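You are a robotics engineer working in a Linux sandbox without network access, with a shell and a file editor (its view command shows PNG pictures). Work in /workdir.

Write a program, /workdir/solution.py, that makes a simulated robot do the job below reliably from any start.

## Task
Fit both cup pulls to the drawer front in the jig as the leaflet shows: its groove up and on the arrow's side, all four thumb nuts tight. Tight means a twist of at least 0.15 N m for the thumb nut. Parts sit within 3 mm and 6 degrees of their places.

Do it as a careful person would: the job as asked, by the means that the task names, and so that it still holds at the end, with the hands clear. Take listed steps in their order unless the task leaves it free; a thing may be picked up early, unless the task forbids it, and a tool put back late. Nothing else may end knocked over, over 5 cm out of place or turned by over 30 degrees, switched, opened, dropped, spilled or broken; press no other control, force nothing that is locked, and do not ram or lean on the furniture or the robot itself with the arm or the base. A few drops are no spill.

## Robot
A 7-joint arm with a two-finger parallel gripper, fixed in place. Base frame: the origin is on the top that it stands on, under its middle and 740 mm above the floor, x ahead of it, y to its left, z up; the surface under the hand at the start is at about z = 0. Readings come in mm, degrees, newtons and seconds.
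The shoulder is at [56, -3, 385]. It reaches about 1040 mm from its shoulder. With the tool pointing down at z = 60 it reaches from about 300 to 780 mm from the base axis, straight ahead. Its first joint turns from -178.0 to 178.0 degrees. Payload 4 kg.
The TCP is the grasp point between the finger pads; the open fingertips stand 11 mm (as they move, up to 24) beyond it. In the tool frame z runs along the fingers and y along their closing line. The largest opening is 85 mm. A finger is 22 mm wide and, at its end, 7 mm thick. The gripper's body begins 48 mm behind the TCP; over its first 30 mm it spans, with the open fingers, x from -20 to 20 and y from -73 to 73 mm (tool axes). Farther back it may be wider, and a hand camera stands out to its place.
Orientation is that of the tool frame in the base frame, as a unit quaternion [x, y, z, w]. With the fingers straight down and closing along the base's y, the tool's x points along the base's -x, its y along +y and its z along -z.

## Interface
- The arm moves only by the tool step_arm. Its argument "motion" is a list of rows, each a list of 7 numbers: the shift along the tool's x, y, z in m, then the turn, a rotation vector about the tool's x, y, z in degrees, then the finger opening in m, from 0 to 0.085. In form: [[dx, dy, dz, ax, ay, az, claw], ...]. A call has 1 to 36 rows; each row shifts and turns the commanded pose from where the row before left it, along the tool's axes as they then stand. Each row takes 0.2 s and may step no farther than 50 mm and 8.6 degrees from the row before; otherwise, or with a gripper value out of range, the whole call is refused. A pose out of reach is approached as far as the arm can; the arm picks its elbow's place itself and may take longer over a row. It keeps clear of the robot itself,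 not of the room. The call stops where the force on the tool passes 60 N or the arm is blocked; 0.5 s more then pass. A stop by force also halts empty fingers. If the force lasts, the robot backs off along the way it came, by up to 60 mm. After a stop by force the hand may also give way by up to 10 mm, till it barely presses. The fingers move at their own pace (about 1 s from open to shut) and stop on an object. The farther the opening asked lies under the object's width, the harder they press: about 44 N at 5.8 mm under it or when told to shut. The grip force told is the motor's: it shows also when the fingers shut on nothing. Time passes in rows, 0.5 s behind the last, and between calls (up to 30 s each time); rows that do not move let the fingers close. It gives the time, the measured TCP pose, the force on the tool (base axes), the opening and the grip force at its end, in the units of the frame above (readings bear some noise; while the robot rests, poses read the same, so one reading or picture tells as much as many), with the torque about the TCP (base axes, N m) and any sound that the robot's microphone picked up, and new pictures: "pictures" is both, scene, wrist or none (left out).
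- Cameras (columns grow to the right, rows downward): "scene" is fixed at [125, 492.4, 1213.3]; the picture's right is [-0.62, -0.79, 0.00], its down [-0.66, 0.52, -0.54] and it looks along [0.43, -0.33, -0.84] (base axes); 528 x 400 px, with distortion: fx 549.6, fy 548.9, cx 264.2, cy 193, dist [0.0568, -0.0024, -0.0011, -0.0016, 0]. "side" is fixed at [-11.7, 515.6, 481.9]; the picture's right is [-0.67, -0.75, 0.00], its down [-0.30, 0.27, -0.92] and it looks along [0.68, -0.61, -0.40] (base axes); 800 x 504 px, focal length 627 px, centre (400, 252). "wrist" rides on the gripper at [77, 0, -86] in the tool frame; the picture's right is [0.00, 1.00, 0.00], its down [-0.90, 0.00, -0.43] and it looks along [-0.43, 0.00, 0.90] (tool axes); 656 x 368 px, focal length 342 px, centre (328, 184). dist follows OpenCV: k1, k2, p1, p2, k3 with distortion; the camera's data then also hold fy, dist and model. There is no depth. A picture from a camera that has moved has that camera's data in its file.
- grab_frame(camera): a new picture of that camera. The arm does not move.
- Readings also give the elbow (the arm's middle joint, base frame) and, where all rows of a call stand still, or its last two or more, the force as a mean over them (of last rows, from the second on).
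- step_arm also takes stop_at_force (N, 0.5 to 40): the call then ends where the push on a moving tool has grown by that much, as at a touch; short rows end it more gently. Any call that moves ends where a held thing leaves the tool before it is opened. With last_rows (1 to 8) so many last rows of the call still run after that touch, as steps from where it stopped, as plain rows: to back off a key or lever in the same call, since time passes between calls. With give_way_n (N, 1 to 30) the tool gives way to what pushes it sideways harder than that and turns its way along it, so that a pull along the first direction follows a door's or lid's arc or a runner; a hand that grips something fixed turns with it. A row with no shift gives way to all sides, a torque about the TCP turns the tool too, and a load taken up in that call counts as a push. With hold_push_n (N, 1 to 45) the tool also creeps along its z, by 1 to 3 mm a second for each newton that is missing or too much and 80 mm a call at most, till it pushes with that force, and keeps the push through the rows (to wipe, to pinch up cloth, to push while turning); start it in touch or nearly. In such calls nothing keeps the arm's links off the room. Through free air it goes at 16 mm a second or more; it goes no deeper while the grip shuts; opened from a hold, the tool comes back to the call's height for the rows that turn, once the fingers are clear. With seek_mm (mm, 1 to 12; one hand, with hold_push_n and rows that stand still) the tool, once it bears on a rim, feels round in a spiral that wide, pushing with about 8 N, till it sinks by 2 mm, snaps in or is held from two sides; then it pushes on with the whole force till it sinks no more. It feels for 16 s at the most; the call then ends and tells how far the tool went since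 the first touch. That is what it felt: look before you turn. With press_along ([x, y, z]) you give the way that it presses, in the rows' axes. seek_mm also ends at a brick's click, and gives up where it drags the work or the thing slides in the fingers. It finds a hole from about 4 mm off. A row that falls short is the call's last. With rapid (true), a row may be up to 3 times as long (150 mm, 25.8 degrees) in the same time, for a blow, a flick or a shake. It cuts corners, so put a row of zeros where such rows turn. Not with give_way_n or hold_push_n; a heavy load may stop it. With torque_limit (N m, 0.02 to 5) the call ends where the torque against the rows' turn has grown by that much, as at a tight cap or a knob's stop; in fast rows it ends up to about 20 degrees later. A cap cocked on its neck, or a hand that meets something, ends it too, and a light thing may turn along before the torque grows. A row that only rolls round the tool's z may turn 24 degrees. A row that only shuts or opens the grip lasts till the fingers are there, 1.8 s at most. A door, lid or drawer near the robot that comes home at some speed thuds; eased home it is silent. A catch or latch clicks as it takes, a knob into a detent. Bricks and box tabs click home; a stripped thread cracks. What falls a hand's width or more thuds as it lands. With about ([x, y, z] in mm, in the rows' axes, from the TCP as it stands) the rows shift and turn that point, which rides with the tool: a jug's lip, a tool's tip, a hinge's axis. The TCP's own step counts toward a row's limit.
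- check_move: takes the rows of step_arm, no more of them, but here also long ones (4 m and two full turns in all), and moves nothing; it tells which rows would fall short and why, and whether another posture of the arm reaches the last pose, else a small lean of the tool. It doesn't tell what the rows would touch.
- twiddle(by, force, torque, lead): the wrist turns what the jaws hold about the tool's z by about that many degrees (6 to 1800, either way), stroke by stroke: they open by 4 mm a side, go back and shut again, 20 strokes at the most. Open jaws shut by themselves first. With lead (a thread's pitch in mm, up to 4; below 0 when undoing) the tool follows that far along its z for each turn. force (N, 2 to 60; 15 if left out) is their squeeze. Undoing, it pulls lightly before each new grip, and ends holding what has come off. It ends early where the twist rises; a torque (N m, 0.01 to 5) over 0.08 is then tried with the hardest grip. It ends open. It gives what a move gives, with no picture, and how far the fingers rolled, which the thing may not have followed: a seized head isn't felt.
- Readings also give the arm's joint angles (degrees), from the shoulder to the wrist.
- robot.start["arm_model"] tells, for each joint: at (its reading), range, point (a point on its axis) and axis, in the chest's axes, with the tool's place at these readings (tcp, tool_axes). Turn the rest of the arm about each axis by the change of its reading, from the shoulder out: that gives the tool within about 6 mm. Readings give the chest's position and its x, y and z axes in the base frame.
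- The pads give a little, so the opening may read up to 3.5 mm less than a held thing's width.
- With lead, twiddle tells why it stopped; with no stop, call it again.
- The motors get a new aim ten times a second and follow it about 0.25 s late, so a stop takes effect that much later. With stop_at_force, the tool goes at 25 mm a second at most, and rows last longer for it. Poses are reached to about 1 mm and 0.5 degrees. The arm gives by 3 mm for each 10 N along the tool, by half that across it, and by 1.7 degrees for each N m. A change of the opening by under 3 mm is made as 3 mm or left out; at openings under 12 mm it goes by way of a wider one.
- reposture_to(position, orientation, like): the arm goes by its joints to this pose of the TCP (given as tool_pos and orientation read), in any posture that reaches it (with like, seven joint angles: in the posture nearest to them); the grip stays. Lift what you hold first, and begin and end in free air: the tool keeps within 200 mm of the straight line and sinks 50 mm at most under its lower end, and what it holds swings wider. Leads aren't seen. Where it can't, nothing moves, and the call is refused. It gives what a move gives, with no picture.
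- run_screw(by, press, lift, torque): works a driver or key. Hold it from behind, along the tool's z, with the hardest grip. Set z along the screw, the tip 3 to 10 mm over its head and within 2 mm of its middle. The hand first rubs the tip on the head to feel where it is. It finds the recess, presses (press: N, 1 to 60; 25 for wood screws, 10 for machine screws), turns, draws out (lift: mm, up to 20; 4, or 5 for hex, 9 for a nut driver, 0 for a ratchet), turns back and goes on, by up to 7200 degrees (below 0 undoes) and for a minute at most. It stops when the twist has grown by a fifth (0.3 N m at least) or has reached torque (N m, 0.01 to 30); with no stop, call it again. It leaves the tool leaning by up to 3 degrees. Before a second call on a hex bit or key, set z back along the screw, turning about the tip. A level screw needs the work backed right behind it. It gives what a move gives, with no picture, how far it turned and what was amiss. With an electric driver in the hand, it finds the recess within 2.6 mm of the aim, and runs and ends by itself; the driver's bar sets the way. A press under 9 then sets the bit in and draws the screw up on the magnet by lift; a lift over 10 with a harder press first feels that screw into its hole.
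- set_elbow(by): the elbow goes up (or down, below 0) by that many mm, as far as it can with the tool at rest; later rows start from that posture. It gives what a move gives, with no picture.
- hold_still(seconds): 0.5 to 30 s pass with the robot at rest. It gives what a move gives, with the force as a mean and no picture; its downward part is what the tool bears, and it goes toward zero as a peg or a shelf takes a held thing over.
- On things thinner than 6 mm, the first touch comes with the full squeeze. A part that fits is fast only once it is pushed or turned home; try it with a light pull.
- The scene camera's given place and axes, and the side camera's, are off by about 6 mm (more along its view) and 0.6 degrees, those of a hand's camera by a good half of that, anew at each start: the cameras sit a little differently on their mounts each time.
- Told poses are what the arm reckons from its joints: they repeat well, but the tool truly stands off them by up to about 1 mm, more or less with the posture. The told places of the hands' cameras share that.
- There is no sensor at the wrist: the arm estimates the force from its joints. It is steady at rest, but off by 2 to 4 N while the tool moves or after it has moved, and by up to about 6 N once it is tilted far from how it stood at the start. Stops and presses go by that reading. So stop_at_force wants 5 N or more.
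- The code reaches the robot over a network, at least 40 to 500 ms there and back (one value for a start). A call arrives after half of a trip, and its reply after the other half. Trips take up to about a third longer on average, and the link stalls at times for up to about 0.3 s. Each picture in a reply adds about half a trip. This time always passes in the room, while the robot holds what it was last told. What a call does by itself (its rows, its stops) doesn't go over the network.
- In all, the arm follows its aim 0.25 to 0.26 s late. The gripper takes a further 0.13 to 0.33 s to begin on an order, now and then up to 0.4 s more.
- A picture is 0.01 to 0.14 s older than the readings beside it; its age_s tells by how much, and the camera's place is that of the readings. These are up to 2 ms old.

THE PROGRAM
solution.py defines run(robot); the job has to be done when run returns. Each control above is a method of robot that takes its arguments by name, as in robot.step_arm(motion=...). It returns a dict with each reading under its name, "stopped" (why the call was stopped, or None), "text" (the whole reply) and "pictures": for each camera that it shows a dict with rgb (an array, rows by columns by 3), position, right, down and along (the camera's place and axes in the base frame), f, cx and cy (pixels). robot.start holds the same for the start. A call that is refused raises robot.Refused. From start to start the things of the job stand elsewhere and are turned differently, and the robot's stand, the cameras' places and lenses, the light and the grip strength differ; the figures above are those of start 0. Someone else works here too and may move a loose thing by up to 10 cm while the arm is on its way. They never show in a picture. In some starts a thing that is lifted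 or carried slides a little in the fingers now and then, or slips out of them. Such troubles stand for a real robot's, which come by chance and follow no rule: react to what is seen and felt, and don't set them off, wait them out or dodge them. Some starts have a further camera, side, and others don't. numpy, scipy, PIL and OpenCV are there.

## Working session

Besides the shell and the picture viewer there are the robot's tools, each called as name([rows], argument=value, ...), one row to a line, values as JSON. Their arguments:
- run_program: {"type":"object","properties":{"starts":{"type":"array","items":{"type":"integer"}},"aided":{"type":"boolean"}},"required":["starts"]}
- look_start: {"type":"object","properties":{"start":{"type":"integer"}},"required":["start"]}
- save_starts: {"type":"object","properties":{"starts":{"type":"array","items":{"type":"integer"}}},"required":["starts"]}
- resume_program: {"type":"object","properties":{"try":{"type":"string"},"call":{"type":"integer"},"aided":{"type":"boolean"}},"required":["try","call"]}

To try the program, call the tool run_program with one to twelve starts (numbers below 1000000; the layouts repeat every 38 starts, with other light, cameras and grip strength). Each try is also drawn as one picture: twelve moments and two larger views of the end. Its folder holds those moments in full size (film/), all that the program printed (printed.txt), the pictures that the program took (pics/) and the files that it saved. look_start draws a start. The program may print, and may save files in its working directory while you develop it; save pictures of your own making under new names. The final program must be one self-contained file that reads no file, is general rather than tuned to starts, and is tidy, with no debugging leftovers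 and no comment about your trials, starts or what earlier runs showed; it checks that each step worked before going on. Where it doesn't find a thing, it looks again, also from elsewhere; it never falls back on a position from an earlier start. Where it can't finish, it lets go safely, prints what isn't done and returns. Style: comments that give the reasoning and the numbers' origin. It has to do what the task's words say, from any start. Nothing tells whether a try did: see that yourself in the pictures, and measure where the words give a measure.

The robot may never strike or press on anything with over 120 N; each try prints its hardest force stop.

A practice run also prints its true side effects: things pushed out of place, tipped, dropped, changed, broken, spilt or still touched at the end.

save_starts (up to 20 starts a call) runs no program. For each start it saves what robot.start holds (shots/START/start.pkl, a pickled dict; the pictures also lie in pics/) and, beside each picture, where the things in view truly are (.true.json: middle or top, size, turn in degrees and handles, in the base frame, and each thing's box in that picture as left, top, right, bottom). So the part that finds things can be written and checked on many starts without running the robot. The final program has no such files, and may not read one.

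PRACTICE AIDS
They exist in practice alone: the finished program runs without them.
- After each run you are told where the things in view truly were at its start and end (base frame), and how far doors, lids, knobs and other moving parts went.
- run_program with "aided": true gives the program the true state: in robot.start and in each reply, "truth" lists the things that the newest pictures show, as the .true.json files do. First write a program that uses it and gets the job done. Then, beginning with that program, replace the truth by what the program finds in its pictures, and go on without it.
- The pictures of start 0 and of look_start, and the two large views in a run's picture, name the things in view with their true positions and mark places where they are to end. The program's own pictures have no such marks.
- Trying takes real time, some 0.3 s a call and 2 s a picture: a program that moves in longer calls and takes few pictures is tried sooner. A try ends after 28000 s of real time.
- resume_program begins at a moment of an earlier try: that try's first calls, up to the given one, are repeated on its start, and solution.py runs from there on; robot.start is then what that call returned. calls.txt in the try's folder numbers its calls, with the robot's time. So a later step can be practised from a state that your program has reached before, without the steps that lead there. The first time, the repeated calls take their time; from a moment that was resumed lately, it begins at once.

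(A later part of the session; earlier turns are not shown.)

```bash
cd /workdir/dev; cat p5_arm.py p6_kinds.py
```

```text
# ------------------------------------------------------------------ the arm

OPEN = 85.0
# The links' lengths, from the robot's arm model.
SHOULDER = np.array((60.0, 0.0, 385.0))
UPPER_ARM, FOREARM, HAND_LENGTH = 421.0, 314.0, 310.0
# Over the middle of the arm's reach, and higher than the leaflet.
ABOVE = hand(600, 0, 380, lean=25)


class Setback(Exception):
    """A step went wrong in a way that another try may mend."""


def bearing_of(pose):
    return math.degrees(math.atan2(pose[1, 3], pose[0, 3] - SHOULDER[0]))


def swung(pose, angle):
    """The pose with the first joint turned on by an angle."""
    return shift(*SHOULDER) @ turn(z=angle) @ shift(*-SHOULDER) @ pose


def in_front(pose):
    """Whether a spot lies ahead of the robot, and a hand's width clear of its column."""
    return abs(bearing_of(pose)) < 80 and beside_by(pose, shift(*SHOULDER)) > 150


def roll_of(pose):
    """How far the hand is rolled from the middle of the last joint's range."""
    x_axis, y_axis = (inverse(hand(0, 0, 0, bearing_of(pose))) @ pose)[:2, :2].T
    return math.degrees(math.atan2(x_axis[1] - y_axis[0], x_axis[0] + y_axis[1]))


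def lean_of(pose):
    return 180 - tilt_of(pose)


def reachable(pose):
    """Whether the arm gets there with its elbow up.  The elbow's range lets the wrist be 243 to
    735 mm from the shoulder, and the wrist bends by 117 degrees; a margin is kept to each."""
    wrist = carry(pose, (0, 0, -HAND_LENGTH)) - SHOULDER
    span = np.linalg.norm(wrist)
    if not (260 < span < 724 and in_front(pose)):
        return False
    along = wrist / span
    up = np.array((0, 0, 1)) - along * along[2]
    foot = (span ** 2 + UPPER_ARM ** 2 - FOREARM ** 2) / (2 * span)
    elbow = along * foot + up / np.linalg.norm(up) * math.sqrt(UPPER_ARM ** 2 - foot ** 2)
    bend = math.degrees(math.acos(np.clip((wrist - elbow) @ pose[:3, 2] / FOREARM, -1, 1)))
    return bend < 100 and abs(roll_of(pose)) < 150


def way_between(first, second):
    """Poses along a way that bends round the robot's column, about a row apart.  Halfway the
    hand has the mean roll, so it never turns through the last joint's end."""
    swing = bearing_of(second) - bearing_of(first)
    half = (roll_of(second) - roll_of(first)) / 2
    last = swung(second, -swing)
    middle = between(first @ turn(z=half), last @ turn(z=-half), 0.5)
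    distance, angle = apart(first, swung(middle, swing / 2))
    shares = np.linspace(0, 1, 2 + int(max(distance / 22, angle / 7)))
    way = [*(between(first, middle, share) for share in shares[:-1]),
           *(between(middle, last, share) for share in shares)]
    return [swung(pose, angle) for pose, angle in zip(way, np.linspace(0, swing, len(way)))]


@functools.cache
def hand_points(opening):
    """Points that fill the fingers, the gripper's body, the camera and the wrist."""
    bulk = [box((-22, 22), (-73, 73), (-78, -48)), box((45, 100), (-48, 48), (-110, -72))]
    wrist = turned_body(0, 0, *((48, z) for z in range(-80, -330, -20)))
    return np.vstack([*(filled(corners, 4) for corners in finger_boxes(opening)),
                      *(filled(corners, 8) for corners in bulk), wrist])


class Arm:
    """Takes the hand to poses in the base frame.  Rows are steps from the commanded pose,
    which isn't told, so it is tracked here as aim."""

    def __init__(self, robot):
        self.robot = robot
        self.claw = OPEN
        self.note(robot.start)
        self.aim = self.pose

    def note(self, reply):
        self.reply = reply
        self.pose = tool_pose(reply)
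        self.width = reply["grip_width"]
        return reply

    def use(self, control, **arguments):
        """Calls a control that leaves the commanded pose where it ends."""
        try:
            self.note(getattr(self.robot, control)(**arguments))
        except self.robot.Refused as refusal:
            raise Setback(f"{control} was refused ({refusal})") from None
        self.aim = self.pose
        if control == "twiddle":
            self.claw = min(self.width, OPEN)
        return self.reply

    def rows(self, goals, step, swing):
        rows, at = [], self.aim
        for goal in goals:
            distance, angle = apart(at, goal)
            count = max(1, math.ceil(distance / step), math.ceil(angle / swing))
            for pose in [between(at, goal, (k + 1) / count) for k in range(count)]:
                change = inverse(at) @ pose
                row = [*change[:3, 3] / 1000, *rotvec(change), self.claw / 1000]
                rows.append(([float(value) for value in row], pose))
                at = pose
        return rows

    def move(self, *goals, claw=None, step=40.0, still=0, pictures="none", **options):
        """Goes through the goals, step mm a row; tells whether nothing stopped it."""
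        self.claw = self.claw if claw is None else float(np.clip(claw, 0, OPEN))
        goals = goals or (self.aim,)
        rows = self.rows([*goals, *[goals[-1]] * still], step, min(8.0, step))
        while rows:
            batch, rows = rows[:36], rows[36:]
            self.note(self.robot.step_arm(motion=[row for row, _ in batch],
                                          pictures="none" if rows else pictures, **options))
            self.aim = batch[-1][1]
            # A pose out of reach is approached without a stop.
            if self.reply["stopped"] or max(apart(self.aim, self.pose)) > 6:
                self.aim = self.pose
                return False
        return True

    def rise(self):
        """Goes straight up, out of the way of all on the table, as far as it can."""
        self.move(raised(self.pose, max(ABOVE[2, 3] - self.pose[2, 3], 0)))

    def straighten(self):
        """Goes up and, by its joints, to a posture with the elbow up and each joint in mid
        range."""
        self.rise()
        self.use("reposture_to", position=ABOVE[:3, 3].tolist(), like=[0, 20, 0, 100, 0, 35, 0],
                 orientation=Rotation.from_matrix(ABOVE[:3, :3]).as_quat().tolist())

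    def rest(self, trust):
        """Draws the tracked aim towards the pose read in free air.  A stop leaves it up to 2 mm
        off, whereas each reading has a chance part of 0.2 mm, so it goes only part of the way."""
        self.aim = between(self.aim, self.pose, trust)

    def settle(self, goal):
        """Stands finely at a pose.  The motors ignore changes of about a millimetre, so each
        correction goes by way of a point 4 mm higher."""
        for trust in (0.7, 0.5, 0.4, 0.3):
            if not self.move(raised(goal, 4), goal, still=1):
                return False
            self.rest(trust)
            if beside_by(self.pose, goal) < 0.35 and apart(self.pose, goal)[1] < 0.25:
                break
        return True

    def grip(self, opening):
        self.move(claw=opening, still=1)
        return self.width


# ------------------------------------------------------------------ the kinds of parts

# The tool's pose in the part's frame, the width between the pads, the opening to come with,
# how far back along the tool the way in begins, and how much this grip is disliked.
Grip = namedtuple("Grip", "pose width opening back cost")


def least_width(grip):
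    """The pads give by up to 3.5 mm; a thin part must still be told from none."""
    return max(grip.width - 5, grip.width / 3)


class Kind:
    """What the job knows of a kind of part, besides its name, convex bodies, edges and grips.

    distance: from how far it fits well into a picture; least: how many edge samples must agree
    tilt_error: how far a fit may err in tilt
    slide: how far it may shift along and turn about the tool's axes between the flat pads
    home: its y and z in the jig; lead_in: how far above home it first meets its seat
    short: how far above home it is let go; press: how far past that the hand aims, to feel it
    entered: how far above its aim it may stay and still be let go
    play: how far it may be seen off home along, across, upward, in tilt and in yaw
    drops: rolls about its x at which it may be let go on the mat, each with the roll it keeps
    """
    short, press = 0.0, 4.0
    slide = (2, 0.2, 2, 0.5, 3, 0.3)
    drops = [(0, 0)]

    @property
    def points(self):
        return np.vstack(self.bodies)

    def aspects(self, pose):
        """The poses in which the part is the same to the hand."""
        return [pose]

    def lookalikes(self, pose):
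        """The poses that one picture may not tell from this one."""
        return [pose]

    def has_colour(self, view, pose):
        """Whether seven tenths of what is seen within its outline have its colour."""
        votes = colour_map(view, self.colour)
        net, total = (cover(view, v, self.bodies[:2], pose)[0] for v in (votes, np.abs(votes)))
        return net > 0.4 * total

    def fit(self, views, guesses, spread, reaches=FAR[1:]):
        """The pose that agrees best with the pictures, or None if none does well enough."""
        fits = [fit_pose(views, self.edges, guess, spread, reaches) for guess in guesses]
        for pose, share, count in sorted(fits, key=merit, reverse=True):
            if (share > 0.55 and count >= self.least * len(views)
                    and any(self.has_colour(view, pose) for view in views)):
                return pose
        return None

    def levelled(self, views, pose):
        """A part that seems level within the fit's error is taken to be so, and fitted anew."""
        if tilt_of(pose) > self.tilt_error:
            return pose
        return fit_pose(views, self.edges, flat(*pose[:3, 3], yaw_of(pose)), (1, 1, 1, 0, 0, 1))[0]


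class Pull(Kind):
    name, bodies = "pull", [PLATE, CUP, *PULL_STUDS]
    edges, colour = map(staticmethod, (pull_edges, is_copper))
    distance, least, tilt_error = 235.0, 40, 2.0
    home, lead_in, entered = (0.0, PLATE_Z), 3.0, 1.5
    # Its pocket leaves it 1 mm along and 0.5 mm across; on the rim it would tilt by 1.6 degrees.
    play = (2.0, 1.3, 1.8, 1.5, 1.2)
    # Loose it lies on its dome, on its back and studs, on its lip, or on its studs.
    rolls = (25, 48, 113, -90, -126)
    drops = [(25, 25), (48, 48), (0, 25), (-25, 25), (113, 113), (-90, -90), (-126, -126)]

    def __init__(self):
        self.grips = []
        # By the plate's long edges, near the fingertips so that the palm clears the studs.
        for yaw, lean in itertools.product((0, 180), range(-35, 36, 5)):
            for along, inset, cost in ((0, 9, 0), (0, 16, 15), (-18, 16, 30), (18, 16, 30)):
                if (inset == 9 or abs(lean) <= 20) and (along == 0 or abs(lean) <= 10):
                    pose = hand(along, 0, -1.5, yaw, lean) @ shift(z=-inset)
                    self.grips.append(Grip(pose, 42, 56, 40, cost))
        # By both studs from outside, with the fingers' lowest corner a little over the plate.
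        for yaw, lean, aside, (over, past, cost) in itertools.product(
                (-90, 90), range(-90, 91, 10), (0, -6, 6), ((3, 12, 40), (3, 4, 50), (12, 8, 55))):
            sin, cos = abs(math.sin(math.radians(lean))), math.cos(math.radians(lean))
            height = over + (11 + abs(aside)) * sin + past * cos
            if height < STUD_LENGTH - 4:
                pose = hand(0, STUD_Y, height, yaw, lean) @ shift(aside, 0, past - tip_length(69))
                self.grips.append(Grip(pose, 69, 81, 35, cost + 2 * abs(aside)))
        # By one stud, from any side.  It may swing round that, so this is the last resort.
        for x, yaw, lean in itertools.product((-STUD_X, STUD_X), range(0, 360, 30),
                                              range(-90, 91, 15)):
            pose = hand(x, STUD_Y, 20, yaw, lean) @ shift(z=7 - tip_length(5))
            self.grips.append(Grip(pose, 2 * STUD_RADIUS, 17, 30, 150))
        # Across cup and plate from the open side, where the two are parallel.
        for flip, lean, (past, cost) in itertools.product((0, 180), range(-60, 61, 10),
                                                          ((12, 45), (6, 60))):
            pose = shift(0, 18, -12.5) @ turn(z=lean) @ turn(x=90) @ turn(z=flip)
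            self.grips.append(Grip(pose @ shift(z=past - tip_length(25)), 25, 37, 30, cost))

    def find(self, view, level):
        stances = [shift(z=level + REST_Z), shift(z=level + PLATE_Z),
                   *(resting(turn(x=roll), PULL, level + MAT_Z) for roll in self.rolls)]
        stances = [turn(z=yaw) @ pose for pose in stances for yaw in range(0, 360, 10)]
        return find_by_colour(view, self, stances, (4, 4, 4, 10, 5, 5))


class Front(Kind):
    name, bodies, edges = "drawer front", [FRONT], staticmethod(front_edges)
    distance, least, tilt_error = 330.0, 50, 1.5
    home, lead_in, entered = (STUD_Y - HOLE_Y, FRONT_Z), STUD_LENGTH, 3.0
    # It only comes that low with all four studs through it.
    play = (10.0, 10.0, 2.5, 2.5, 4.0)
    # Across its width, with the fingertips 1 mm short of its painted face.
    grips = [Grip(hand(along, 0, 4, yaw, lean), FRONT_WIDTH, 74, 30, abs(along))
             for along in (0, -20, 20) for yaw in (0, 180) for lean in (0, -12, 12, -24, 24)]

    def has_colour(self, view, pose):
        """The table and the jig are wood as well; its groove and holes are proof enough."""
        return True

    def find(self, view, level):
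        return find_front(view, (level + 30, level + 75))


class Disc(Kind):
    """A round part.  It is taken across its rim: the hand leans off its axis, the fingertips
    reach to a depth past the rim's middle, and the pads may stand aside of it.  Each depth has
    a cost, since a part that is nipped by the very tips tilts out of them."""
    distance, least, tilt_error = 190.0, 20, 6.0
    slide = (0.3, 0.1, 2, 0.2, 2, 0.2)

    def __init__(self):
        self.width, self.grips = round(np.ptp(self.points[:, 0])), []
        for lean, flip, aside, (depth, cost) in itertools.product(
                self.leans, (0, 180), (0, -4, 4, -7, 7), self.depths.items()):
            pose = (hand(0, 0, -self.rim / 2, -90, lean) @ turn(z=flip)
                    @ shift(aside, 0, depth - tip_length(self.width)))
            self.grips.append(Grip(pose, self.width, self.width + 9, depth + self.rim / 2 + 12,
                                   cost + 5 * abs(aside) + min(lean, 30)))

    def aspects(self, pose):
        """All round its axis, from where its x is level."""
        level = -math.degrees(math.atan2(pose[2, 0], pose[2, 1])) if tilt_of(pose) else 0.0
        return [pose @ turn(z=level + yaw) for yaw in range(0, 360, 15)]


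class Washer(Disc):
    name, bodies, edges = "washer", [WASHER], WASHER_EDGES
    rim, depths, leans = WASHER_THICK, {4.0: 0, 2.7: 15, 1.4: 120}, (0, 10, 20, 30)
    home, lead_in, entered = (STUD_Y, FRONT_Z + WASHER_THICK), STUD_Z - FRONT_Z, 8.0
    # The fingertips reach below it, so it falls the last bit, guided by the stud.
    short, press = 4.5, 0.0
    # Beside its stud it would be 11 mm off.
    play = (7.0, 7.0, 3.5, 15.0, 360.0)

    def has_colour(self, view, pose):
        colours = colours_at(view, carry(pose, circle(0, 0, 0, 6.0, ANY)[:, :3]))
        return np.sum(is_steel(colours) | view.glaring(colours)) > 0.7 * len(colours)

    def find(self, view, level):
        found = []
        for z in level + WASHER_THICK + np.array((RAIL_Z, MAT_Z - 4, FRONT_Z)):
            for spot in washer_spots(view, z):
                pose = self.fit([view], [flat(*spot, z)], (3, 3, 6, 0, 0, 0), NEAR[1:])
                if pose is not None and not any(view.in_line(pose, other) for other in found):
                    found.append(pose)
        return found


class Nut(Disc):
    name, bodies = "thumb nut", [NUT_HEAD, NUT_COLLAR]
    edges, colour = map(staticmethod, (nut_edges, is_brass))
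    rim, depths, leans = 9.0, {5.5: 0, 2.5: 15, 0.5: 60}, (0, 10, 20, *range(30, 181, 15))
    home, lead_in = (STUD_Y, FRONT_Z + WASHER_THICK + NUT_THICK), STUD_Z - FRONT_Z - WASHER_THICK
    # Its bore takes 7.5 mm of the stud before the thread begins.  Once 3 mm down it stays
    # there, for it might lift all with it.
    short, entered = lead_in - 7.5, 4.5
    play = (9.0, 9.0, 9.5, 10.0, 360.0)
    # It rights itself from up to 30 degrees, and keeps on its side from 72 to 116.
    drops = [(0, 0), (20, 0), (90, 90), (105, 90), (180, 180)]

    def __init__(self):
        super().__init__()
        # On its side it can also be taken by its two faces.
        for flip, aside, (depth, cost) in itertools.product((0, 180), (0, -4, 4, -8, 8),
                                                            ((4, 70), (0, 80), (-3, 110))):
            pose = (shift(z=-NUT_THICK / 2) @ turn(x=90) @ turn(z=flip)
                    @ shift(aside, 0, depth - tip_length(NUT_THICK)))
            self.grips.append(Grip(pose, NUT_THICK, NUT_THICK + 9, depth + 22,
                                   cost + 5 * abs(aside)))

    def lookalikes(self, pose):
        """Its head is the same either way up, and the bore in the collar mimics a tilt."""
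        head = pose @ shift(z=-self.rim / 2)
        return [stance @ turn(x=roll) @ shift(z=self.rim / 2)
                for stance in (head, shift(*head[:3, 3])) for roll in (0, 180)]

    def find(self, view, level):
        tilts = [turn(), turn(x=180), *(turn(z=yaw) @ turn(x=roll) for roll in (45, 90, 135)
                                        for yaw in range(0, 360, 30))]
        stances = [resting(pose, self.points, level + floor)
                   for floor in (MAT_Z, FRONT_Z + WASHER_THICK) for pose in tilts]
        return find_by_colour(view, self, stances, (3, 3, 4, 12, 12, 0))


PULLS, FRONTS, WASHERS, NUTS = KINDS = Pull(), Front(), Washer(), Nut()


class Place(namedtuple("Place", "kind x")):
    """Where along the jig a part belongs."""

    def pose(self, jig):
        return jig @ shift(self.x, *self.kind.home)

    def __str__(self):
        return f"the {self.kind.name} at {self.x:+.0f} mm along the jig"


# In the leaflet's order.
PLACES = [*(Place(PULLS, x) for x in POCKETS), FRONT_PLACE := Place(FRONTS, 0.0),
          *(Place(WASHERS, x) for x in STUDS), *(Place(NUTS, x) for x in STUDS)]


class Room:
    """A height map of what stands on the table, in cells of 2 mm."""
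    CORNER, CELL, SIZE = np.array((0.0, -600.0)), 2.0, 600

    def __init__(self, jig):
        self.jig = jig
        self.places = np.stack(np.meshgrid(*self.CORNER[:, None]
                                           + self.CELL * np.arange(self.SIZE)), -1)
        # The leaflet stands at least 50 mm off a long edge of the mat and leans away from it.
        across = (self.places - jig[:2, 3]) @ jig[:2, 1] - MAT[:, 1].mean()
        self.height = np.float32(jig[2, 3] + np.clip(2 * (np.abs(across) - 210), 0, 270))
        self.grown = {}
        self.add(jig, [MAT, JIG_BASE])
        for x in POCKETS:
            self.add(jig @ shift(x, 0, POCKET_Z), CRADLE)

    def cells(self, points):
        cells = np.round((points[..., :2] - self.CORNER) / self.CELL)
        return np.clip(cells, 0, self.SIZE - 1).astype(np.int32)

    def cover(self, where, top):
        self.height[where] = np.maximum(self.height[where], top)
        self.grown = {}

    def footprint(self, points):
        mask = np.zeros(self.height.shape, np.uint8)
        return cv2.fillConvexPoly(mask, cv2.convexHull(self.cells(points)), 1) > 0

    def add(self, pose, bodies):
        for body in bodies:
            points = carry(pose, body)
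            self.cover(self.footprint(points), points[:, 2].max())

    def add_rails(self, views, part):
        """Takes all on the mat that is coloured in every view, but for the part, as a rail."""
        top = self.jig[2, 3] + RAIL_Z
        where = self.footprint(carry(self.jig, MAT * (0.97, 0.93, 1)))
        points = np.column_stack([self.places[where], np.full(where.sum(), top)])
        rail = np.ones(len(points), bool)
        for view in views:
            view.hide(part, 1)
            pixels = view.project(points)
            rail &= view.usable(pixels)
            columns, rows = np.round(pixels[rail]).astype(int).T
            rail[rail] = sum(hues(view.smooth[rows, columns])) > 0.35
        where[where] = rail
        self.cover(where, top)

    def gap(self, points, margin):
        """How far the points are above all that lies within the margin beside them."""
        if margin not in self.grown:
            size = 2 * round(margin / self.CELL) + 1
            disc = cv2.getStructuringElement(cv2.MORPH_ELLIPSE, (size, size))
            self.grown[margin] = cv2.dilate(self.height, disc)
        columns, rows = self.cells(points).T
        return np.min(points[:, 2] - self.grown[margin][rows, columns])

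    def hidden(self, pose, eye):
        """The share of a ring of 9 mm round a spot that the eye can't see."""
        ring = circle(*pose[:3, 3], 9, ANY, 8)[:, :3]
        sights = ring + np.linspace(0.04, 0.5, 40)[:, None, None] * (eye - ring)
        columns, rows = np.moveaxis(self.cells(sights), -1, 0)
        return np.mean((sights[..., 2] < self.height[rows, columns]).any(0))

    def strain(self, part, grip, margins=()):
        """What it costs to have the hand at a part with this grip; infinite if it can't be.
        Each margin that the hand doesn't keep adds to it."""
        tool = part @ grip.pose
        if lean_of(tool) > 50 or not reachable(tool):
            return math.inf
        way_in = [tool @ shift(z=-grip.back * share) for share in (0, 0.3, 0.6, 1)]
        if not reachable(way_in[-1]) or not reachable(raised(tool, 70)):
            return math.inf
        points = np.vstack([carry(tool, hand_points(grip.width)),
                            *(carry(pose, hand_points(grip.opening)) for pose in way_in)])
        # A touch of about 1 mm is within what the map can tell, and the way in is guarded.
        if self.gap(points, 0) < -1.5:
            return math.inf
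        tight = 5 * (self.gap(points, 2) < -0.7) + sum(self.gap(points, m) < -1 for m in margins)
        return lean_of(tool) + 0.15 * abs(roll_of(tool)) + 12 * tight

    def spare_poses(self, kind):
        """Poses on the free strip of the mat in which a part may be let go, each with the pose
        that it then takes."""
        floor, points = self.jig[2, 3] + MAT_Z, filled(kind.points, 8) * (1, 1, 0)
        for x, yaw in itertools.product((-110, 0, 110), range(0, 360, 45)):
            spot = self.jig @ flat(x, 112, MAT_Z, yaw)
            if self.gap(carry(spot, points), 20) > -5:
                for let_go, lying in kind.drops:
                    yield (resting(spot @ turn(x=let_go), kind.points, floor + 3),
                           resting(spot @ turn(x=lying), kind.points, floor))

    def best_end(self, grip, ends):
        """Of poses that each have a cost, the cheapest to be at with a grip, and its full cost."""
        return min(((cost + self.strain(end, grip), end) for cost, end in ends),
                   key=lambda way: way[0], default=(math.inf, None))

    def best_way(self, kind, pose, ends):
        """The least strained way to take a part and bring it to one of the ends: the part's
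        aspect, the grip and the end."""
        takes = [(grip.cost + lean, part, grip) for part in kind.aspects(pose)
                 for grip in kind.grips if (lean := lean_of(part @ grip.pose)) <= 50]
        least, way, onward = math.inf, None, {}
        for floor, part, grip in sorted(takes, key=lambda take: take[0]):
            if floor >= least:
                break
            cost = grip.cost + self.strain(part, grip, (4, 8))
            if cost < least:
                if id(grip) not in onward:
                    onward[id(grip)] = self.best_end(grip, ends)
                rest, end = onward[id(grip)]
                if cost + rest < least:
                    least, way = cost + rest, (part, grip, end)
        return way

    def plan(self, kind, pose, home):
        """The first move of the shortest way home, and whether it is the last.  A part that
        lies askew or in a corner is laid on the mat in better stances, to be taken anew."""
        ends = [(0, end) for end in kind.aspects(home)]
        for regrips in range(4):
            if regrips:
                onward = [(grip.cost + self.best_end(grip, ends)[0], grip) for grip in kind.grips]
                onward = [(cost, grip) for cost, grip in onward if cost < math.inf]
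                ends = [(min((cost + self.strain(lying, grip) for cost, grip in onward),
                             default=math.inf) + apart(let_go, lying)[1], let_go)
                        for let_go, lying in self.spare_poses(kind)]
                ends = [(cost, end) for cost, end in ends if cost < math.inf]
            if way := self.best_way(kind, pose, ends):
                return *way, not regrips
        return None
```

```bash
cd /workdir/dev; cat p7_bench.py
```

```text
# ------------------------------------------------------------------ looking and getting about

# A part in the hand: its kind, the grip, and the tool's pose in its frame.
Held = namedtuple("Held", "kind grip tool")

# Spots in the jig's frame for the camera to sweep: along the mat, then round about it.
ALONG_MAT = [(x, 20, MAT_Z) for x in (265, 90, -90, -265)]
ROUND_ABOUT = [(x, y, MAT_Z) for y, xs in ((-110, (-350, -180, 0, 180, 350)),
                                           (130, (350, 180, 0, -180, -350))) for x in xs]


class Bench:
    """Knows where the kit's things are, keeps that up to date and takes the hand round them."""

    def __init__(self, robot):
        self.arm = Arm(robot)
        self.mount, self.balance = NOMINAL_MOUNT, np.ones(3)
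        self.jig, self.held, self.rests = None, None, []
        self.loose = {kind: [] for kind in KINDS}
        self.fitted = {}
        self.misses = []       # where a part was sought or reached for in vain

    def room(self, without=None):
        room = Room(self.jig)
        for rest in self.rests:
            room.add(rest, CRADLE)
        for kind, pose in [*((place.kind, pose) for place, pose in self.fitted.items()),
                           *((kind, pose) for kind in KINDS for pose in self.loose[kind])]:
            if pose is not without:
                room.add(pose, kind.bodies)
        return room

    def move(self, *goals, **options):
        """A move through free air, which nothing should stop."""
        if not self.arm.move(*goals, **options):
            raise Setback(f"a move fell short ({self.arm.reply['stopped'] or 'out of reach'})")

    def look(self, *goals, **options):
        """A picture at the end of a move, once the arm has come to rest."""
        self.move(*goals, still=2, pictures="wrist", **options)
        self.arm.rest(0.5)
        return View(self.arm.reply, self.mount, self.balance)

    def go(self, goal, claw=None):
        """Goes to a pose, no higher than clears all that is known, and looks from there."""
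        arm, room = self.arm, self.room()
        # An elbow that has swung far out stays there, and the last joint then runs out of range.
        if abs(arm.reply["joint angles"][2]) > 45:
            arm.straighten()
        way = way_between(arm.aim, goal)
        points, clear = np.vstack([hand_points(round(arm.width)), hand_points(OPEN)]), 25
        if self.held:
            load = carry(inverse(self.held.tool), filled(self.held.kind.points, 6))
            points, clear = np.vstack([hand_points(self.held.grip.width), load]), 14
        least = np.array([pose[2, 3] + clear - room.gap(carry(pose, points), 14) for pose in way])
        least[[0, -1]] = np.maximum(least[[0, -1]], (arm.aim[2, 3], goal[2, 3]))
        # It climbs and sinks by 45 degrees at most, since the arm cuts sharper corners.
        along = np.cumsum([0, *map(beside_by, way, way[1:])])
        heights = np.max(least - np.abs(along - along[:, None]), 1)
        heights = np.maximum(heights, min(arm.aim[2, 3], goal[2, 3]))
        way = [raised(pose, z - pose[2, 3]) for pose, z in zip(way, heights)]
        if heights[0] > arm.aim[2, 3] + 1:
            self.move(way[0], step=25)
        return self.look(*way[1:], way[-1], goal, claw=claw, step=32)

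    def viewpoints(self, pose, distance, asides):
        """Tool poses within reach that look at a spot, each with a cost: the hand should be
        upright, at that distance, and as far aside as first asked."""
        for further, lean, (rank, aside) in itertools.product((0, 30, 70, 130), range(-30, 56, 5),
                                                              enumerate(asides)):
            far, tool = distance + further, hand(0, 0, 0, bearing_of(pose), lean)
            # A little above the picture's middle, which keeps the spot clear of the fingers.
            spot = carry(tool @ self.mount, (aside * far, -0.1 * far, far))
            tool = shift(*pose[:3, 3] - spot) @ tool
            if reachable(tool):
                yield abs(lean) + further + 20 * rank, tool

    def look_from(self, viewpoints):
        room = self.room()
        for _, tool in sorted(viewpoints, key=lambda viewpoint: viewpoint[0]):
            if room.gap(carry(tool, hand_points(OPEN)), 14) > 26:
                return self.go(tool, OPEN)
        return None

    def look_at(self, pose, distance):
        return self.look_from(self.viewpoints(pose, distance, [0]))

    def look_closely(self, part, distance, earlier):
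        """Looks at a part past all that may hide it, and 36 degrees off the earlier views."""
        room, viewpoints = self.room(without=part), []
        for cost, tool in self.viewpoints(part, distance, (-0.35, 0.35, 0)):
            eye = (tool @ self.mount)[:3, 3]
            for view in earlier:
                parallax = np.linalg.norm(eye - view.camera[:3, 3]) / distance
                cost += 2 * max(36 - math.degrees(parallax), 0)
            viewpoints.append((cost + 150 * max(room.hidden(part, eye) - 0.25, 0), tool))
        return self.look_from(viewpoints)

    def overlook(self):
        """Pictures from high above the leaflet: over the middle of the arm's reach, then round
        about it."""
        self.arm.straighten()
        for x, y in ((0, 0), (80, 130), (80, -130), (-70, -200), (-70, 200), (180, 0)):
            yield self.look(shift(x, y) @ ABOVE, claw=OPEN)

    def find_jig(self):
        for view in self.overlook():
            self.jig = find_jig(view)
            if self.jig is not None:
                return view
        raise Setback("the jig isn't to be seen")

    def shift_jig(self, old, new):
        """The jig stands loose.  If it is seen to have shifted by more than a fit may err, all
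        that is in it has gone along."""
        if beside_by(new, old) > 1.5 or apart(new, old)[1] > 0.7:
            change = flat(*new[:2, 3], 0, yaw_of(new)) @ inverse(flat(*old[:2, 3], 0, yaw_of(old)))
            self.jig = change @ self.jig
            self.fitted = {place: change @ pose for place, pose in self.fitted.items()}

    def follow_jig(self):
        """Looks whether the jig is still in its place, and else seeks it from above."""
        front = self.fitted.get(FRONT_PLACE)
        old, edges = (self.jig, JIG_EDGES) if front is None else (front, front_edges)

        def guesses():
            yield old
            for view in self.overlook():
                for pose in [find_jig(view)] if front is None else find_front(view, [FRONT_Z]):
                    if pose is not None:
                        yield (shift(*(pose - old)[:2, 3]) @ old
                               @ turn(z=wrap(yaw_of(pose) - yaw_of(old), 180)))

        for guess in guesses():
            views = [view for x in (-100, 100) if (view := self.look_at(guess @ shift(x), 230))]
            for view, (place, pose) in itertools.product(views, self.fitted.items()):
                if front is None or isinstance(place.kind, Disc):
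                    view.hide(carry(guess @ inverse(old) @ pose, place.kind.points), 1)
            new, share, _ = fit_pose(views, edges, guess, (4, 4, 0, 0, 0, 1.5), FAR)
            if share > 0.55:
                return self.shift_jig(old, new)

    def calibrate(self, first):
        """The camera sits some mm off its told place, more than the parts' play.  Its true
        mount and the jig's pose are fitted together to the jig's blocks, seen from seven poses."""
        x, y, z = self.jig[:3, 3]
        tools = [hand(x, y, z + 200), *(hand(x, y, z + 150, yaw) for yaw in (-90, 0, 90)),
                 *(hand(x + by, y, z + 125, lean=35) for by in (-75, 75))]
        replies = []
        for tool in filter(reachable, tools):
            self.look(tool)
            replies.append(self.arm.reply)
        views = [first, *(View(reply, margin=8) for reply in replies)]

        def mount(values):
            return frame(values[:3]) @ NOMINAL_MOUNT @ frame(turn=values[3:6])

        def jig(values):
            return self.jig @ frame(values[6:9], values[9:])

        def placer(view):
            return lambda values: inverse(view.tool @ mount(values)) @ jig(values)

        values, support = fit([(view, JIG_EDGES, placer(view)) for view in views],
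                              (3, 3, 5, 0.5, 0.5, 0.5, 4, 4, 6, 0.03, 0.03, 1), (18, 14, *FAR))
        in_sight, agree = np.sum(support, 0)
        if agree < 0.6 * in_sight or len(views) < 5:
            raise Setback("the pictures of the jig don't agree")
        self.mount, self.jig = mount(values), jig(values)
        # The mat beside the jig is grey, which gives the white balance.
        beside_jig = carry(self.jig, box([side * x for side in (-1, 1) for x in range(170, 200, 5)],
                                         range(-30, 31, 5), (MAT_Z,)))
        grey = np.median(np.vstack([colours_at(view, beside_jig) for view in views]), 0)
        self.balance = grey.mean() / grey
        side = arrow_side([View(reply, self.mount, self.balance) for reply in replies], self.jig)
        if not side:
            raise Setback("the jig's arrow isn't to be seen")
        self.jig = self.jig @ turn(z=90 - 90 * side)

    def scan(self, kind, view):
        """Brings the list of a kind's loose parts up to date with a picture."""
        if view is None:
            return []
        for place, pose in self.fitted.items():
            if place.kind is kind:
                view.hide(carry(pose, kind.points))
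        found = list(filter(in_front, kind.find(view, self.jig[2, 3])))
        self.loose[kind] = found + [pose for pose in self.loose[kind] if not view.shows(pose)
                                    and all(beside_by(pose, other) > 15 for other in found)]
        if kind is PULLS:
            # The jig's own cradles look the same, only higher.
            known = [*self.rests, *(self.jig @ shift(x) for x in (*POCKETS, 0))]
            self.rests += [rest for rest in find_rests(view, self.jig[2, 3] + REST_Z)
                           if all(beside_by(rest, other) > 70 for other in known)]
        return found

    def survey(self):
        self.calibrate(self.find_jig())
        for spot in ALONG_MAT:
            view = self.look_at(self.jig @ shift(*spot), 310)
            for kind in KINDS:
                self.scan(kind, view)

    def hints(self, kind, near):
        """Where loose parts may lie: where they were last seen, the near and level ones on the
        mat first, and then wherever one turns up as the camera sweeps the table."""
        def bother(pose):
            at = (inverse(self.jig) @ pose)[:3, 3]
            off_mat = np.any((at < MAT.min(0))[:2] | (at > MAT.max(0))[:2])
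            return beside_by(pose, near) * (1 + tilt_of(pose) / 90
                                            + 5 * (off_mat + self.misses_at(pose)))

        tried = []
        for spot in (None, *ALONG_MAT, *ROUND_ABOUT):
            if spot:
                self.scan(kind, self.look_at(self.jig @ shift(*spot), 270))
            while untried := [pose for pose in self.loose[kind]
                              if all(beside_by(pose, other) > 8 for other in tried)]:
                tried.append(min(untried, key=bother))
                yield tried[-1]

    def measure(self, kind, hint):
        """The pose of the loose part near a hint, and the two views that it was fitted to.  If
        a pair of views doesn't show it, a further one is taken from elsewhere."""
        views, guesses = [], [hint, raised(hint, -5)]
        for farther in (1.0, 1.0, 1.2, 0.9):
            view = self.look_closely(hint, farther * kind.distance, views)
            if view is None:
                break
            views.append(view)
            near = [pose for pose in self.scan(kind, view) if beside_by(pose, hint) < 40]
            if near:
                # One view tells the line of sight well, but hardly the height.
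                hint = min(near, key=lambda pose: beside_by(pose, hint))
                guesses += [view.along_sight(hint, rise) for rise in (0, -6, 6, -12, 12)]
            if len(views) > 1:
                likely = [pose for guess in guesses for pose in kind.lookalikes(guess)]
                pose = kind.fit(views[-2:], likely, (3, 3, 4, 5, 5, 3))
                if pose is not None:
                    self.forget(kind, pose)
                    self.loose[kind].append(pose)
                    return pose, views[-2:]
        self.forget(kind, hint)
        self.misses.append(hint)
        return None, []

    def misses_at(self, pose):
        return sum(beside_by(pose, miss) < 6 for miss in self.misses)

    def forget(self, kind, pose):
        self.loose[kind] = [other for other in self.loose[kind] if beside_by(other, pose) > 12]

    def sits(self, place, pose, views):
        """Whether a part is at its place.  A pull's play is so small that it is compared with
        the jig's blocks in the same pictures."""
        jig = self.jig
        if place.kind is PULLS and beside_by(pose, place.pose(jig)) < 8:
            for view in views:
                view.hide(carry(pose, PULL), 1)
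            seen, share, _ = fit_pose(views, JIG_EDGES, jig, (2, 2, 1, 0.2, 0.2, 0.5), FAR)
            if share > 0.55:
                self.shift_jig(jig, seen)
                jig = seen
        off = inverse(place.pose(jig)) @ pose
        misses = (abs(off[0, 3]), abs(off[1, 3]), off[2, 3], tilt_of(off), abs(yaw_of(off)))
        return off[2, 3] > -5 and all(np.less(misses, place.kind.play))

    def doubt(self, place):
        """Has a fitted part measured anew."""
        if place in self.fitted:
            self.loose[place.kind].append(self.fitted.pop(place))
```

```bash
cd /workdir/dev; cat p8_job.py; cat x9.py xl.py
```

```text
# ------------------------------------------------------------------ the job

TRIES = 6         # at each step
MOVES = 5         # of a part in one try: a nut that lies upside down needs three
TOUCH = 6.0       # N; the arm's estimate of the force is off by up to 4 N
TWIST = 0.25      # N m; the task's 0.15, and 0.1 by which the arm's estimate may be off
SQUEEZE = 40.0    # N; under a light squeeze the pads slide round a tight nut without feeling it

# Points that cover a disc of 3.5 mm evenly (a sunflower's pattern), to be run through in twos.
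STROKES = np.array([(1.2 + 0.1 * k) * np.array((math.sin(2.4 * k), math.cos(2.4 * k)))
                    for k in range(24)]).reshape(-1, 2, 2)


class Job:
    def __init__(self, robot):
        self.bench = Bench(robot)
        self.arm = self.bench.arm
        self.tight, self.tried_again = set(), set()

    # -------------------------------------------------------------- taking a part

    def reach_for(self, kind, pose, tool, grip):
        """Brings the open fingers round a part; gives how far the tool stands off its aim."""
        bench, arm = self.bench, self.arm
        before = tool @ shift(z=-grip.back)
        view = bench.go(before, grip.opening)
        # A last look from close by, since it may have been moved while the arm was on its way.
        # If it has been measured there anew after such a miss, it is only hard to see from here.
        seen, share, _ = fit_pose([view], kind.edges, pose, (2, 2, 0, 0, 0, 2), FAR[1:],
                                  shift(*pose[:3, 3]))
        if share > 0.5 and beside_by(seen, pose) < 3:
            tool = shift(*(seen - pose)[:3, 3]) @ tool
        elif not bench.misses_at(pose):
            bench.misses.append(pose)
            raise Setback(f"the {kind.name} isn't seen where it was")
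        arm.move(tool @ shift(z=2 - grip.back), tool, step=5, still=1, stop_at_force=TOUCH)
        off = (inverse(tool) @ arm.pose)[:3, 3]
        if off[2] < -2:
            bench.move(before, step=8)
            raise Setback(f"the fingers met something on their way to the {kind.name}")
        return off

    def take(self, kind, pose, part, grip):
        bench, arm = self.bench, self.arm
        off = self.reach_for(kind, pose, part @ grip.pose, grip)
        if not least_width(grip) < arm.grip(0) < grip.width + 2:
            arm.grip(grip.opening)
            bench.move(arm.pose @ shift(z=-grip.back), step=8)
            bench.misses.append(pose)
            raise Setback(f"the fingers didn't close on the {kind.name} as meant")
        bench.forget(kind, pose)
        # The fingers have centred it between them.
        bench.held = Held(kind, grip, grip.pose @ shift(off[0], 0, off[2]))
        bench.move(raised(arm.aim, 12), step=4)

    def has_slipped_out(self):
        return self.arm.width < least_width(self.bench.held.grip)

    def check_hold(self, view=None):
        """Makes sure of the held part and, with a picture, measures how it lies in the hand.
        Between flat pads it can only slide along them and turn about the closing line."""
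        bench, held, kind = self.bench, self.bench.held, self.bench.held.kind
        if self.has_slipped_out():
            raise Setback(f"the {kind.name} has slipped out of the fingers")
        if view:
            meant = view.tool @ inverse(held.tool)
            axes = shift(*(meant - view.tool)[:3, 3]) @ view.tool
            unslid, *slid = (fit_pose([view], kind.edges, raised(meant, -by), kind.slide, FAR, axes)
                             for by in (0, 4, 8, 12))
            best = max(slid, key=merit)
            pose, share, count = best if merit(best) > 1.2 * merit(unslid) else unslid
            if share > 0.5 and count >= kind.least and view.tells_apart(pose, meant, kind.points):
                bench.held = held._replace(tool=inverse(pose) @ view.tool)
            view.hide(carry(view.tool @ inverse(bench.held.tool), kind.points))

    # -------------------------------------------------------------- putting it down

    def let_go(self):
        """Opens the fingers and draws them back the way they came."""
        bench, held = self.bench, self.bench.held
        bench.loose[held.kind].append(self.arm.pose @ inverse(held.tool))
        self.arm.grip(held.grip.opening)
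        bench.held = None
        bench.move(self.arm.pose @ shift(z=-held.grip.back), step=8)

    def lower(self, spot):
        """Brings the held part down on the mat."""
        bench = self.bench
        self.check_hold(bench.go(raised(spot @ bench.held.tool, 16)))
        self.arm.move(raised(spot @ bench.held.tool, -6), step=3, stop_at_force=TOUCH)

    def seat_of(self, place, views):
        """Where a part's home is, from what it is to go on.  That was measured before; a fit
        from right above it is finer, if the held part doesn't hide too much."""
        bench, kind = self.bench, place.kind
        z = place.pose(bench.jig)[2, 3]
        if kind is PULLS:
            jig, share, _ = fit_pose(views, JIG_EDGES, bench.jig, (2, 2, 0.5, 0, 0, 0.2), FAR)
            return place.pose(jig if share > 0.6 else bench.jig)
        if kind is FRONTS:
            studs = np.vstack([carry(bench.fitted[Place(PULLS, x)],
                                     box((STUD_X, -STUD_X), (STUD_Y,), (0,))) for x in POCKETS])
            along = np.array(STUDS) @ studs
            yaw = math.degrees(math.atan2(along[1], along[0]))
            return flat(*studs.mean(0)[:2], z, yaw) @ shift(y=-HOLE_Y)
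        if kind is WASHERS:
            hole = carry(bench.fitted[FRONT_PLACE], (place.x, HOLE_Y, 0))
            mark, edges = flat(*hole[:2], bench.jig[2, 3] + STUD_Z), stud_edges
        else:
            # Against its washer the stud hardly shows, but the washer is centred within 0.5 mm.
            washer = bench.fitted[Place(WASHERS, place.x)]
            mark, edges = flat(*washer[:2, 3], z - NUT_THICK), WASHER_EDGES
            for view in views:
                view.hide(carry(mark, STUD_OVER_WASHER), 2)
        seen, share, count = fit_pose(views, edges, mark, (2, 2, 0.5, 0, 0, 0), FAR[1:])
        return flat(*(seen if share > 0.55 and count > 24 else mark)[:2, 3], z)

    def rub(self, tool):
        """Rubs the held part about on what it has caught on, 3 mm (about 6 N) into the arm's
        give; tells whether it has sunk.  The strokes are short and each is checked, since
        the jig slides at about that force, and would be dragged along once the part is in."""
        arm = self.arm
        caught = arm.pose[2, 3]
        pressed = raised(tool, caught - 3 - tool[2, 3])
        for strokes in STROKES:
            arm.move(*(shift(x, y) @ pressed for x, y in strokes), step=1.5)
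            self.check_hold()
            if arm.pose[2, 3] < caught - 1.3:
                return True
        return False

    def push_home(self, kind, tool):
        """Lowers the held part till it is in, or has caught for good; tells which."""
        arm = self.arm
        while True:
            arm.move(raised(tool, -kind.press), step=2, stop_at_force=TOUCH)
            self.check_hold()
            if arm.pose[2, 3] - tool[2, 3] < kind.entered:
                return True
            if not self.rub(tool):
                # A pull's pocket is so shallow that it may have been in all along.
                return kind is PULLS and arm.pose[2, 3] - tool[2, 3] < kind.lead_in
            # Its seat has now guided it to the right place.
            tool = shift(*(arm.pose - tool)[:2, 3]) @ tool

    def insert(self, place, end):
        bench, arm, kind = self.bench, self.arm, place.kind
        caught = kind.lead_in - kind.short
        for _ in range(3):
            # High enough for the camera to see the seat past the part, and from two sides.
            views = []
            for aside in (60, 0):
                views.append(bench.go(raised(end @ bench.held.tool, caught + 25) @ shift(y=aside)))
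                self.check_hold(views[-1])
            seat = raised(self.seat_of(place, views), kind.short)
            end = min(kind.aspects(seat), key=lambda aspect: apart(aspect, end)[1])
            tool = end @ bench.held.tool
            if not arm.settle(raised(tool, caught + 4)):
                raise Setback(f"the way to {place} is barred")
            if self.push_home(kind, tool):
                return
            bench.move(raised(arm.pose, 10), step=4)
        raise Setback(f"{place} doesn't go in")

    def next_move(self, place):
        """The nearest loose part that can be brought on towards a place, and how; None once a
        part is seen to sit there."""
        bench, kind = self.bench, place.kind
        home = place.pose(bench.jig)
        for hint in itertools.islice(bench.hints(kind, home), 16):
            found, views = bench.measure(kind, hint)
            if found is None:
                continue
            pose = kind.levelled(views, found)
            if bench.sits(place, found, views):
                bench.forget(kind, found)
                bench.fitted[place] = pose
                return None
            room = bench.room(without=found)
            room.add_rails(views, carry(pose, kind.points))
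            if way := room.plan(kind, pose, raised(home, kind.short)):
                return pose, *way
            bench.misses.append(pose)
        raise Setback(f"no loose {kind.name} can be found and taken")

    def fit_part(self, place):
        for _ in range(MOVES):
            move = self.next_move(place)
            if move is None:
                return
            pose, part, grip, end, last = move
            self.take(place.kind, pose, part, grip)
            if last:
                self.insert(place, end)
            else:
                self.lower(end)
            self.let_go()
        raise Setback(f"{place} doesn't come to sit right")

    # -------------------------------------------------------------- tightening

    def twist(self, place):
        """Turns a nut on its stud until it resists; tells whether that was with twist enough."""
        bench, arm = self.bench, self.arm
        nut, grip = bench.fitted[place], NUTS.grips[0]
        # A stroke rolls the hand by 150 degrees.  It begins half of that off the middle of the
        # last joint's range, or else the elbow swings far out and drags the work about.
        start = hand(*carry(nut, grip.pose[:3, 3]), bearing_of(nut) + 75)
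        self.reach_for(NUTS, nut, start, grip)
        start = arm.aim
        # As far as the thread has to go, and two turns to spare.
        left = 720 + 360 * max(nut[2, 3] - place.pose(bench.jig)[2, 3], 0) / PITCH
        while True:
            reply = arm.use("twiddle", by=float(min(left, 900)), lead=PITCH, torque=TWIST,
                            force=SQUEEZE)
            left -= max(reply["fingers rolled"], 100)
            # It ends up to 300 degrees on, so the way back is told by its middle.
            gone = 150 + wrap(rotvec(inverse(start) @ arm.pose)[2] - 150)
            above = raised(start, arm.pose[2, 3] - start[2, 3] + grip.back)
            bench.move(raised(arm.pose, grip.back), above @ turn(z=gone / 2), above, step=8)
            if reply["stopped"] or left < 30:
                break
            bench.move(raised(above, -grip.back), step=5, still=1, claw=grip.opening)
        # With a weak grip the fingers slip first, and the reply tells at what twist.
        slip = re.search(r"at about ([\d.]+) N m", reply["stopped"] or "")
        return "torque asked" in (reply["stopped"] or "") or bool(slip and float(slip[1]) > 0.21)

    def tighten(self, place):
        """A nut is tight if it resists and is down on its washer; higher up it would be jammed."""
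        bench = self.bench
        resists = self.twist(place)
        bench.doubt(place)
        self.fit_part(place)
        if not resists or bench.fitted[place][2, 3] > place.pose(bench.jig)[2, 3] + 2.5:
            raise Setback(f"{place} hasn't come tight")
        self.tight.add(place)

    # -------------------------------------------------------------- the whole

    def free_hand(self):
        """A part still held is laid on the mat; one that is lost is sought where it fell."""
        bench, held = self.bench, self.bench.held
        if held and self.has_slipped_out():
            bench.loose[held.kind].append(flat(*self.arm.pose[:2, 3], bench.jig[2, 3] + REST_Z))
            bench.held = None
        elif held:
            room = bench.room()
            ends = [(3 * tilt_of(lying) + apart(end, lying)[1], end)
                    for end, lying in room.spare_poses(held.kind)]
            cost, end = room.best_end(held.grip, ends)
            if cost == math.inf:
                raise Setback(f"there is no room to lay the {held.kind.name} down")
            self.lower(end)
            self.let_go()
            # A front that didn't go on may have met a pull that is askew, or upset it.
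            if held.kind is FRONTS:
                for x in POCKETS:
                    bench.doubt(Place(PULLS, x))

    def steps_left(self):
        """In the leaflet's order.  The later nuts draw the parts together, which may ease the
        earlier ones, so all are tried once more."""
        for place in PLACES:
            if place not in self.bench.fitted:
                yield self.fit_part, place
            if place.kind is NUTS and place not in self.tight:
                yield self.tighten, place
        for place in PLACES[-len(STUDS):]:
            if place not in self.tried_again:
                yield self.try_again, place

    def try_again(self, place):
        self.tight.discard(place)
        self.tried_again.add(place)

    def survey(self):
        for _ in range(TRIES):
            try:
                return self.bench.survey()
            except Setback as setback:
                print(f"Setback: {setback}.")
        raise Setback("the kit isn't to be made out")

    def work(self):
        self.survey()
        failures, upset = Counter(), False
        while step := next(self.steps_left(), None):
            action, place = step
            try:
                if upset:
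                    self.free_hand()
                    self.bench.follow_jig()
                    upset = False
                else:
                    action(place)
            except Setback as setback:
                print(f"Setback: {setback}.")
                failures[step] += 1
                if failures[step] == TRIES:
                    raise Setback(f"{TRIES} tries have failed") from None
                upset = True


def run(robot):
    job = Job(robot)
    try:
        job.work()
        print("Done.")
    except Setback as trouble:
        print(f"Stopped: {trouble}.")
        with contextlib.suppress(Setback):
            job.free_hand()
        left = Counter(place.kind.name for place in PLACES if place not in job.bench.fitted)
        print("Not done:", *(f"{count} x {name} to fit," for name, count in left.items()),
              f"{len(STUDS) - len(job.tight)} x thumb nut to tighten.")
    job.arm.grip(OPEN if job.bench.held else job.arm.claw)
    job.arm.rise()

import random as _random
_run9 = run
class _Dropper:
    """dev only: emulates slips at a random way along the carry"""
    def __init__(self, robot, kinds, most):
        self._r = robot; self.start = robot.start; self.Refused = robot.Refused
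        self.rnd = _random.Random(int(sum(robot.start['pictures']['wrist']['rgb'][::7, ::7, 0].ravel().astype(int))) + SALT)
        self.left = None; self.job = None; self.count = Counter(); self.kinds = kinds; self.most = most
    def __getattr__(self, name): return getattr(self._r, name)
    def step_arm(self, motion, **kw):
        held = self.job.bench.held
        if not held: self.left = None
        elif self.left is None:
            n = len(self.job.bench.fitted); self.left = 1e9
            if self.rnd.random() < self.kinds[held.kind.name] and self.count[n] < self.most:
                self.left = self.rnd.uniform(30, 260); self.n = n
        if held and 'stop_at_force' not in kw and 'hold_push_n' not in kw:
            for k, row in enumerate(motion):
                self.left -= 1000 * np.linalg.norm(row[:3])
                if self.left < 0 and np.linalg.norm(row[:3]) > 0.008:
                    self.count[self.n] += 1; self.left = 1e9
                    rows = [list(r) for r in motion[:k + 2]]
                    for r in rows[max(k - 1, 0):]: r[6] = min((held.grip.width + 14) / 1000, 0.085)
                    self._r.step_arm(motion=rows, pictures='none')
                    r = dict(self._r.step_arm(motion=[[0.0] * 7] * 2, pictures='none'))
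                    r['stopped'] = 'DROP ' + held.kind.name[-4:]
                    return r
        return self._r.step_arm(motion=motion, **kw)
SALT = 0
DROPS = {'pull': 0.7, 'drawer front': 0.7, 'washer': 0.0, 'thumb nut': 0.8}
def _no_twist(self, place): self.tight.add(place)
Job.tighten = _no_twist
_init = Job.__init__
def _init9(self, robot):
    _init(self, robot); robot.job = self
Job.__init__ = _init9
_print = print
def print(*a): _print(' '.join(map(str, a)).replace('Setback: ', '').replace('a move fell short ', ''), end=' ')
def run(robot): _run9(_Dropper(robot, DROPS, 1))


import pickle as _pickle
_run = run
_trace = None
def _t(*a):
    _trace.write('#%d ' % _Logged.n + ' '.join(map(str, a)) + '\n'); _trace.flush()
def _F(p, J=None):
    if p is None: return 'None'
    q = p if J is None else inverse(J) @ p
    return '(%.1f %.1f %.1f|%.1f %.1f %.1f)' % (*q[:3, 3], *Rotation.from_matrix(q[:3, :3]).as_euler('ZYX', degrees=True))
def _truth(p, kind):
    T = [t for t in _Logged.last.get('truth', []) if kind.name.split()[-1] in t['name'] and 'jig' not in t['name']]
    if not T or p is None: return ''
    t = min(T, key=lambda t: np.linalg.norm(np.array(t['centre'][:2]) - p[:2, 3]))
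    return 'true %d %d %d y%d t%d' % (*t['centre'], t['yaw'], t['tilt'])
def _wrap(cls, name, after):
    f = getattr(cls, name)
    def g(self, *a, **k):
        pre = getattr(getattr(self, 'bench', self), 'held', None)
        out = f(self, *a, **k); after(self, a, out, pre); return out
    setattr(cls, name, g)
_wrap(Bench, 'calibrate', lambda s, a, o, p: _t('jig', _F(s.jig), 'mount', _F(s.mount, NOMINAL_MOUNT)))
_wrap(Bench, 'survey', lambda s, a, o, p: _t('survey', [len(v) for v in s.loose.values()], len(s.rests)))
_wrap(Bench, 'measure', lambda s, a, o, p: _t('measure', a[0].name.split()[-1], _F(o[0]), _truth(o[0], a[0]) if o[0] is not None else 'hint ' + _F(a[1])))
_wrap(Bench, 'sits', lambda s, a, o, p: beside_by(a[1], a[0].pose(s.jig)) > 20 or _t(' sits', o, _F(a[1], a[0].pose(s.jig))))
_wrap(Room, 'plan', lambda s, a, o, p: (o and o[3]) or _t(' plan', o and ('park', _F(o[2], s.jig))))
_wrap(Bench, 'follow_jig', lambda s, a, o, p: _t('jig', _F(s.jig)))
_wrap(Job, 'take', lambda s, a, o, p: _t(' took', 'lean %.0f roll %.0f' % (lean_of(s.arm.pose), roll_of(s.arm.pose)), 'w', s.arm.width, 'cost', a[3].cost))
_wrap(Job, 'check_hold', lambda s, a, o, p: s.bench.held is p or _t(' SLID', _F(inverse(s.bench.held.tool) @ p.tool)))
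_wrap(Job, 'seat_of', lambda s, a, o, p: _t(' seat', _F(o, a[0].pose(s.bench.jig))))
_wrap(Job, 'rub', lambda s, a, o, p: _t(' rub', o))
_wrap(Job, 'insert', lambda s, a, o, p: _t(' in', _F(s.arm.pose @ inverse(s.bench.held.tool), a[0].pose(s.bench.jig))))
_sinit = Setback.__init__
def _si(self, text): _sinit(self, text); _t('SETBACK', text.split('; the comm')[0])
Setback.__init__ = _si
class _Logged:
    n = -1; last = {}
    def __init__(self, robot):
        self._r = robot; self.start = robot.start; self.Refused = robot.Refused
        self._f = open('log.pkl', 'wb'); self._put('start', {}, robot.start)
    def _put(self, name, kw, r):
        r = dict(r); _Logged.n += 1
        if r.get('pictures'):
            _Logged.last = r
            r['pictures'] = {c: {**p, 'rgb': cv2.imencode('.png', np.ascontiguousarray(p['rgb'][..., :3]))[1]} for c, p in r['pictures'].items() if c == 'wrist'}
        if name == 'twiddle': _t(' twiddle', r.get('fingers rolled'), r.get('stopped'))
        if r.get('heard'): _t(' heard', r['heard'])
        _pickle.dump((name, kw, r), self._f); self._f.flush()
    def __getattr__(self, name):
        def call(**kw):
            try: r = getattr(self._r, name)(**kw)
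            except self.Refused as e:
                self._put(name, kw, {'refused': str(e)}); raise
            self._put(name, kw, r); return r
        return call
def run(robot):
    global _trace
    _trace = open('trace.txt', 'w')
    _run(_Logged(robot))
```

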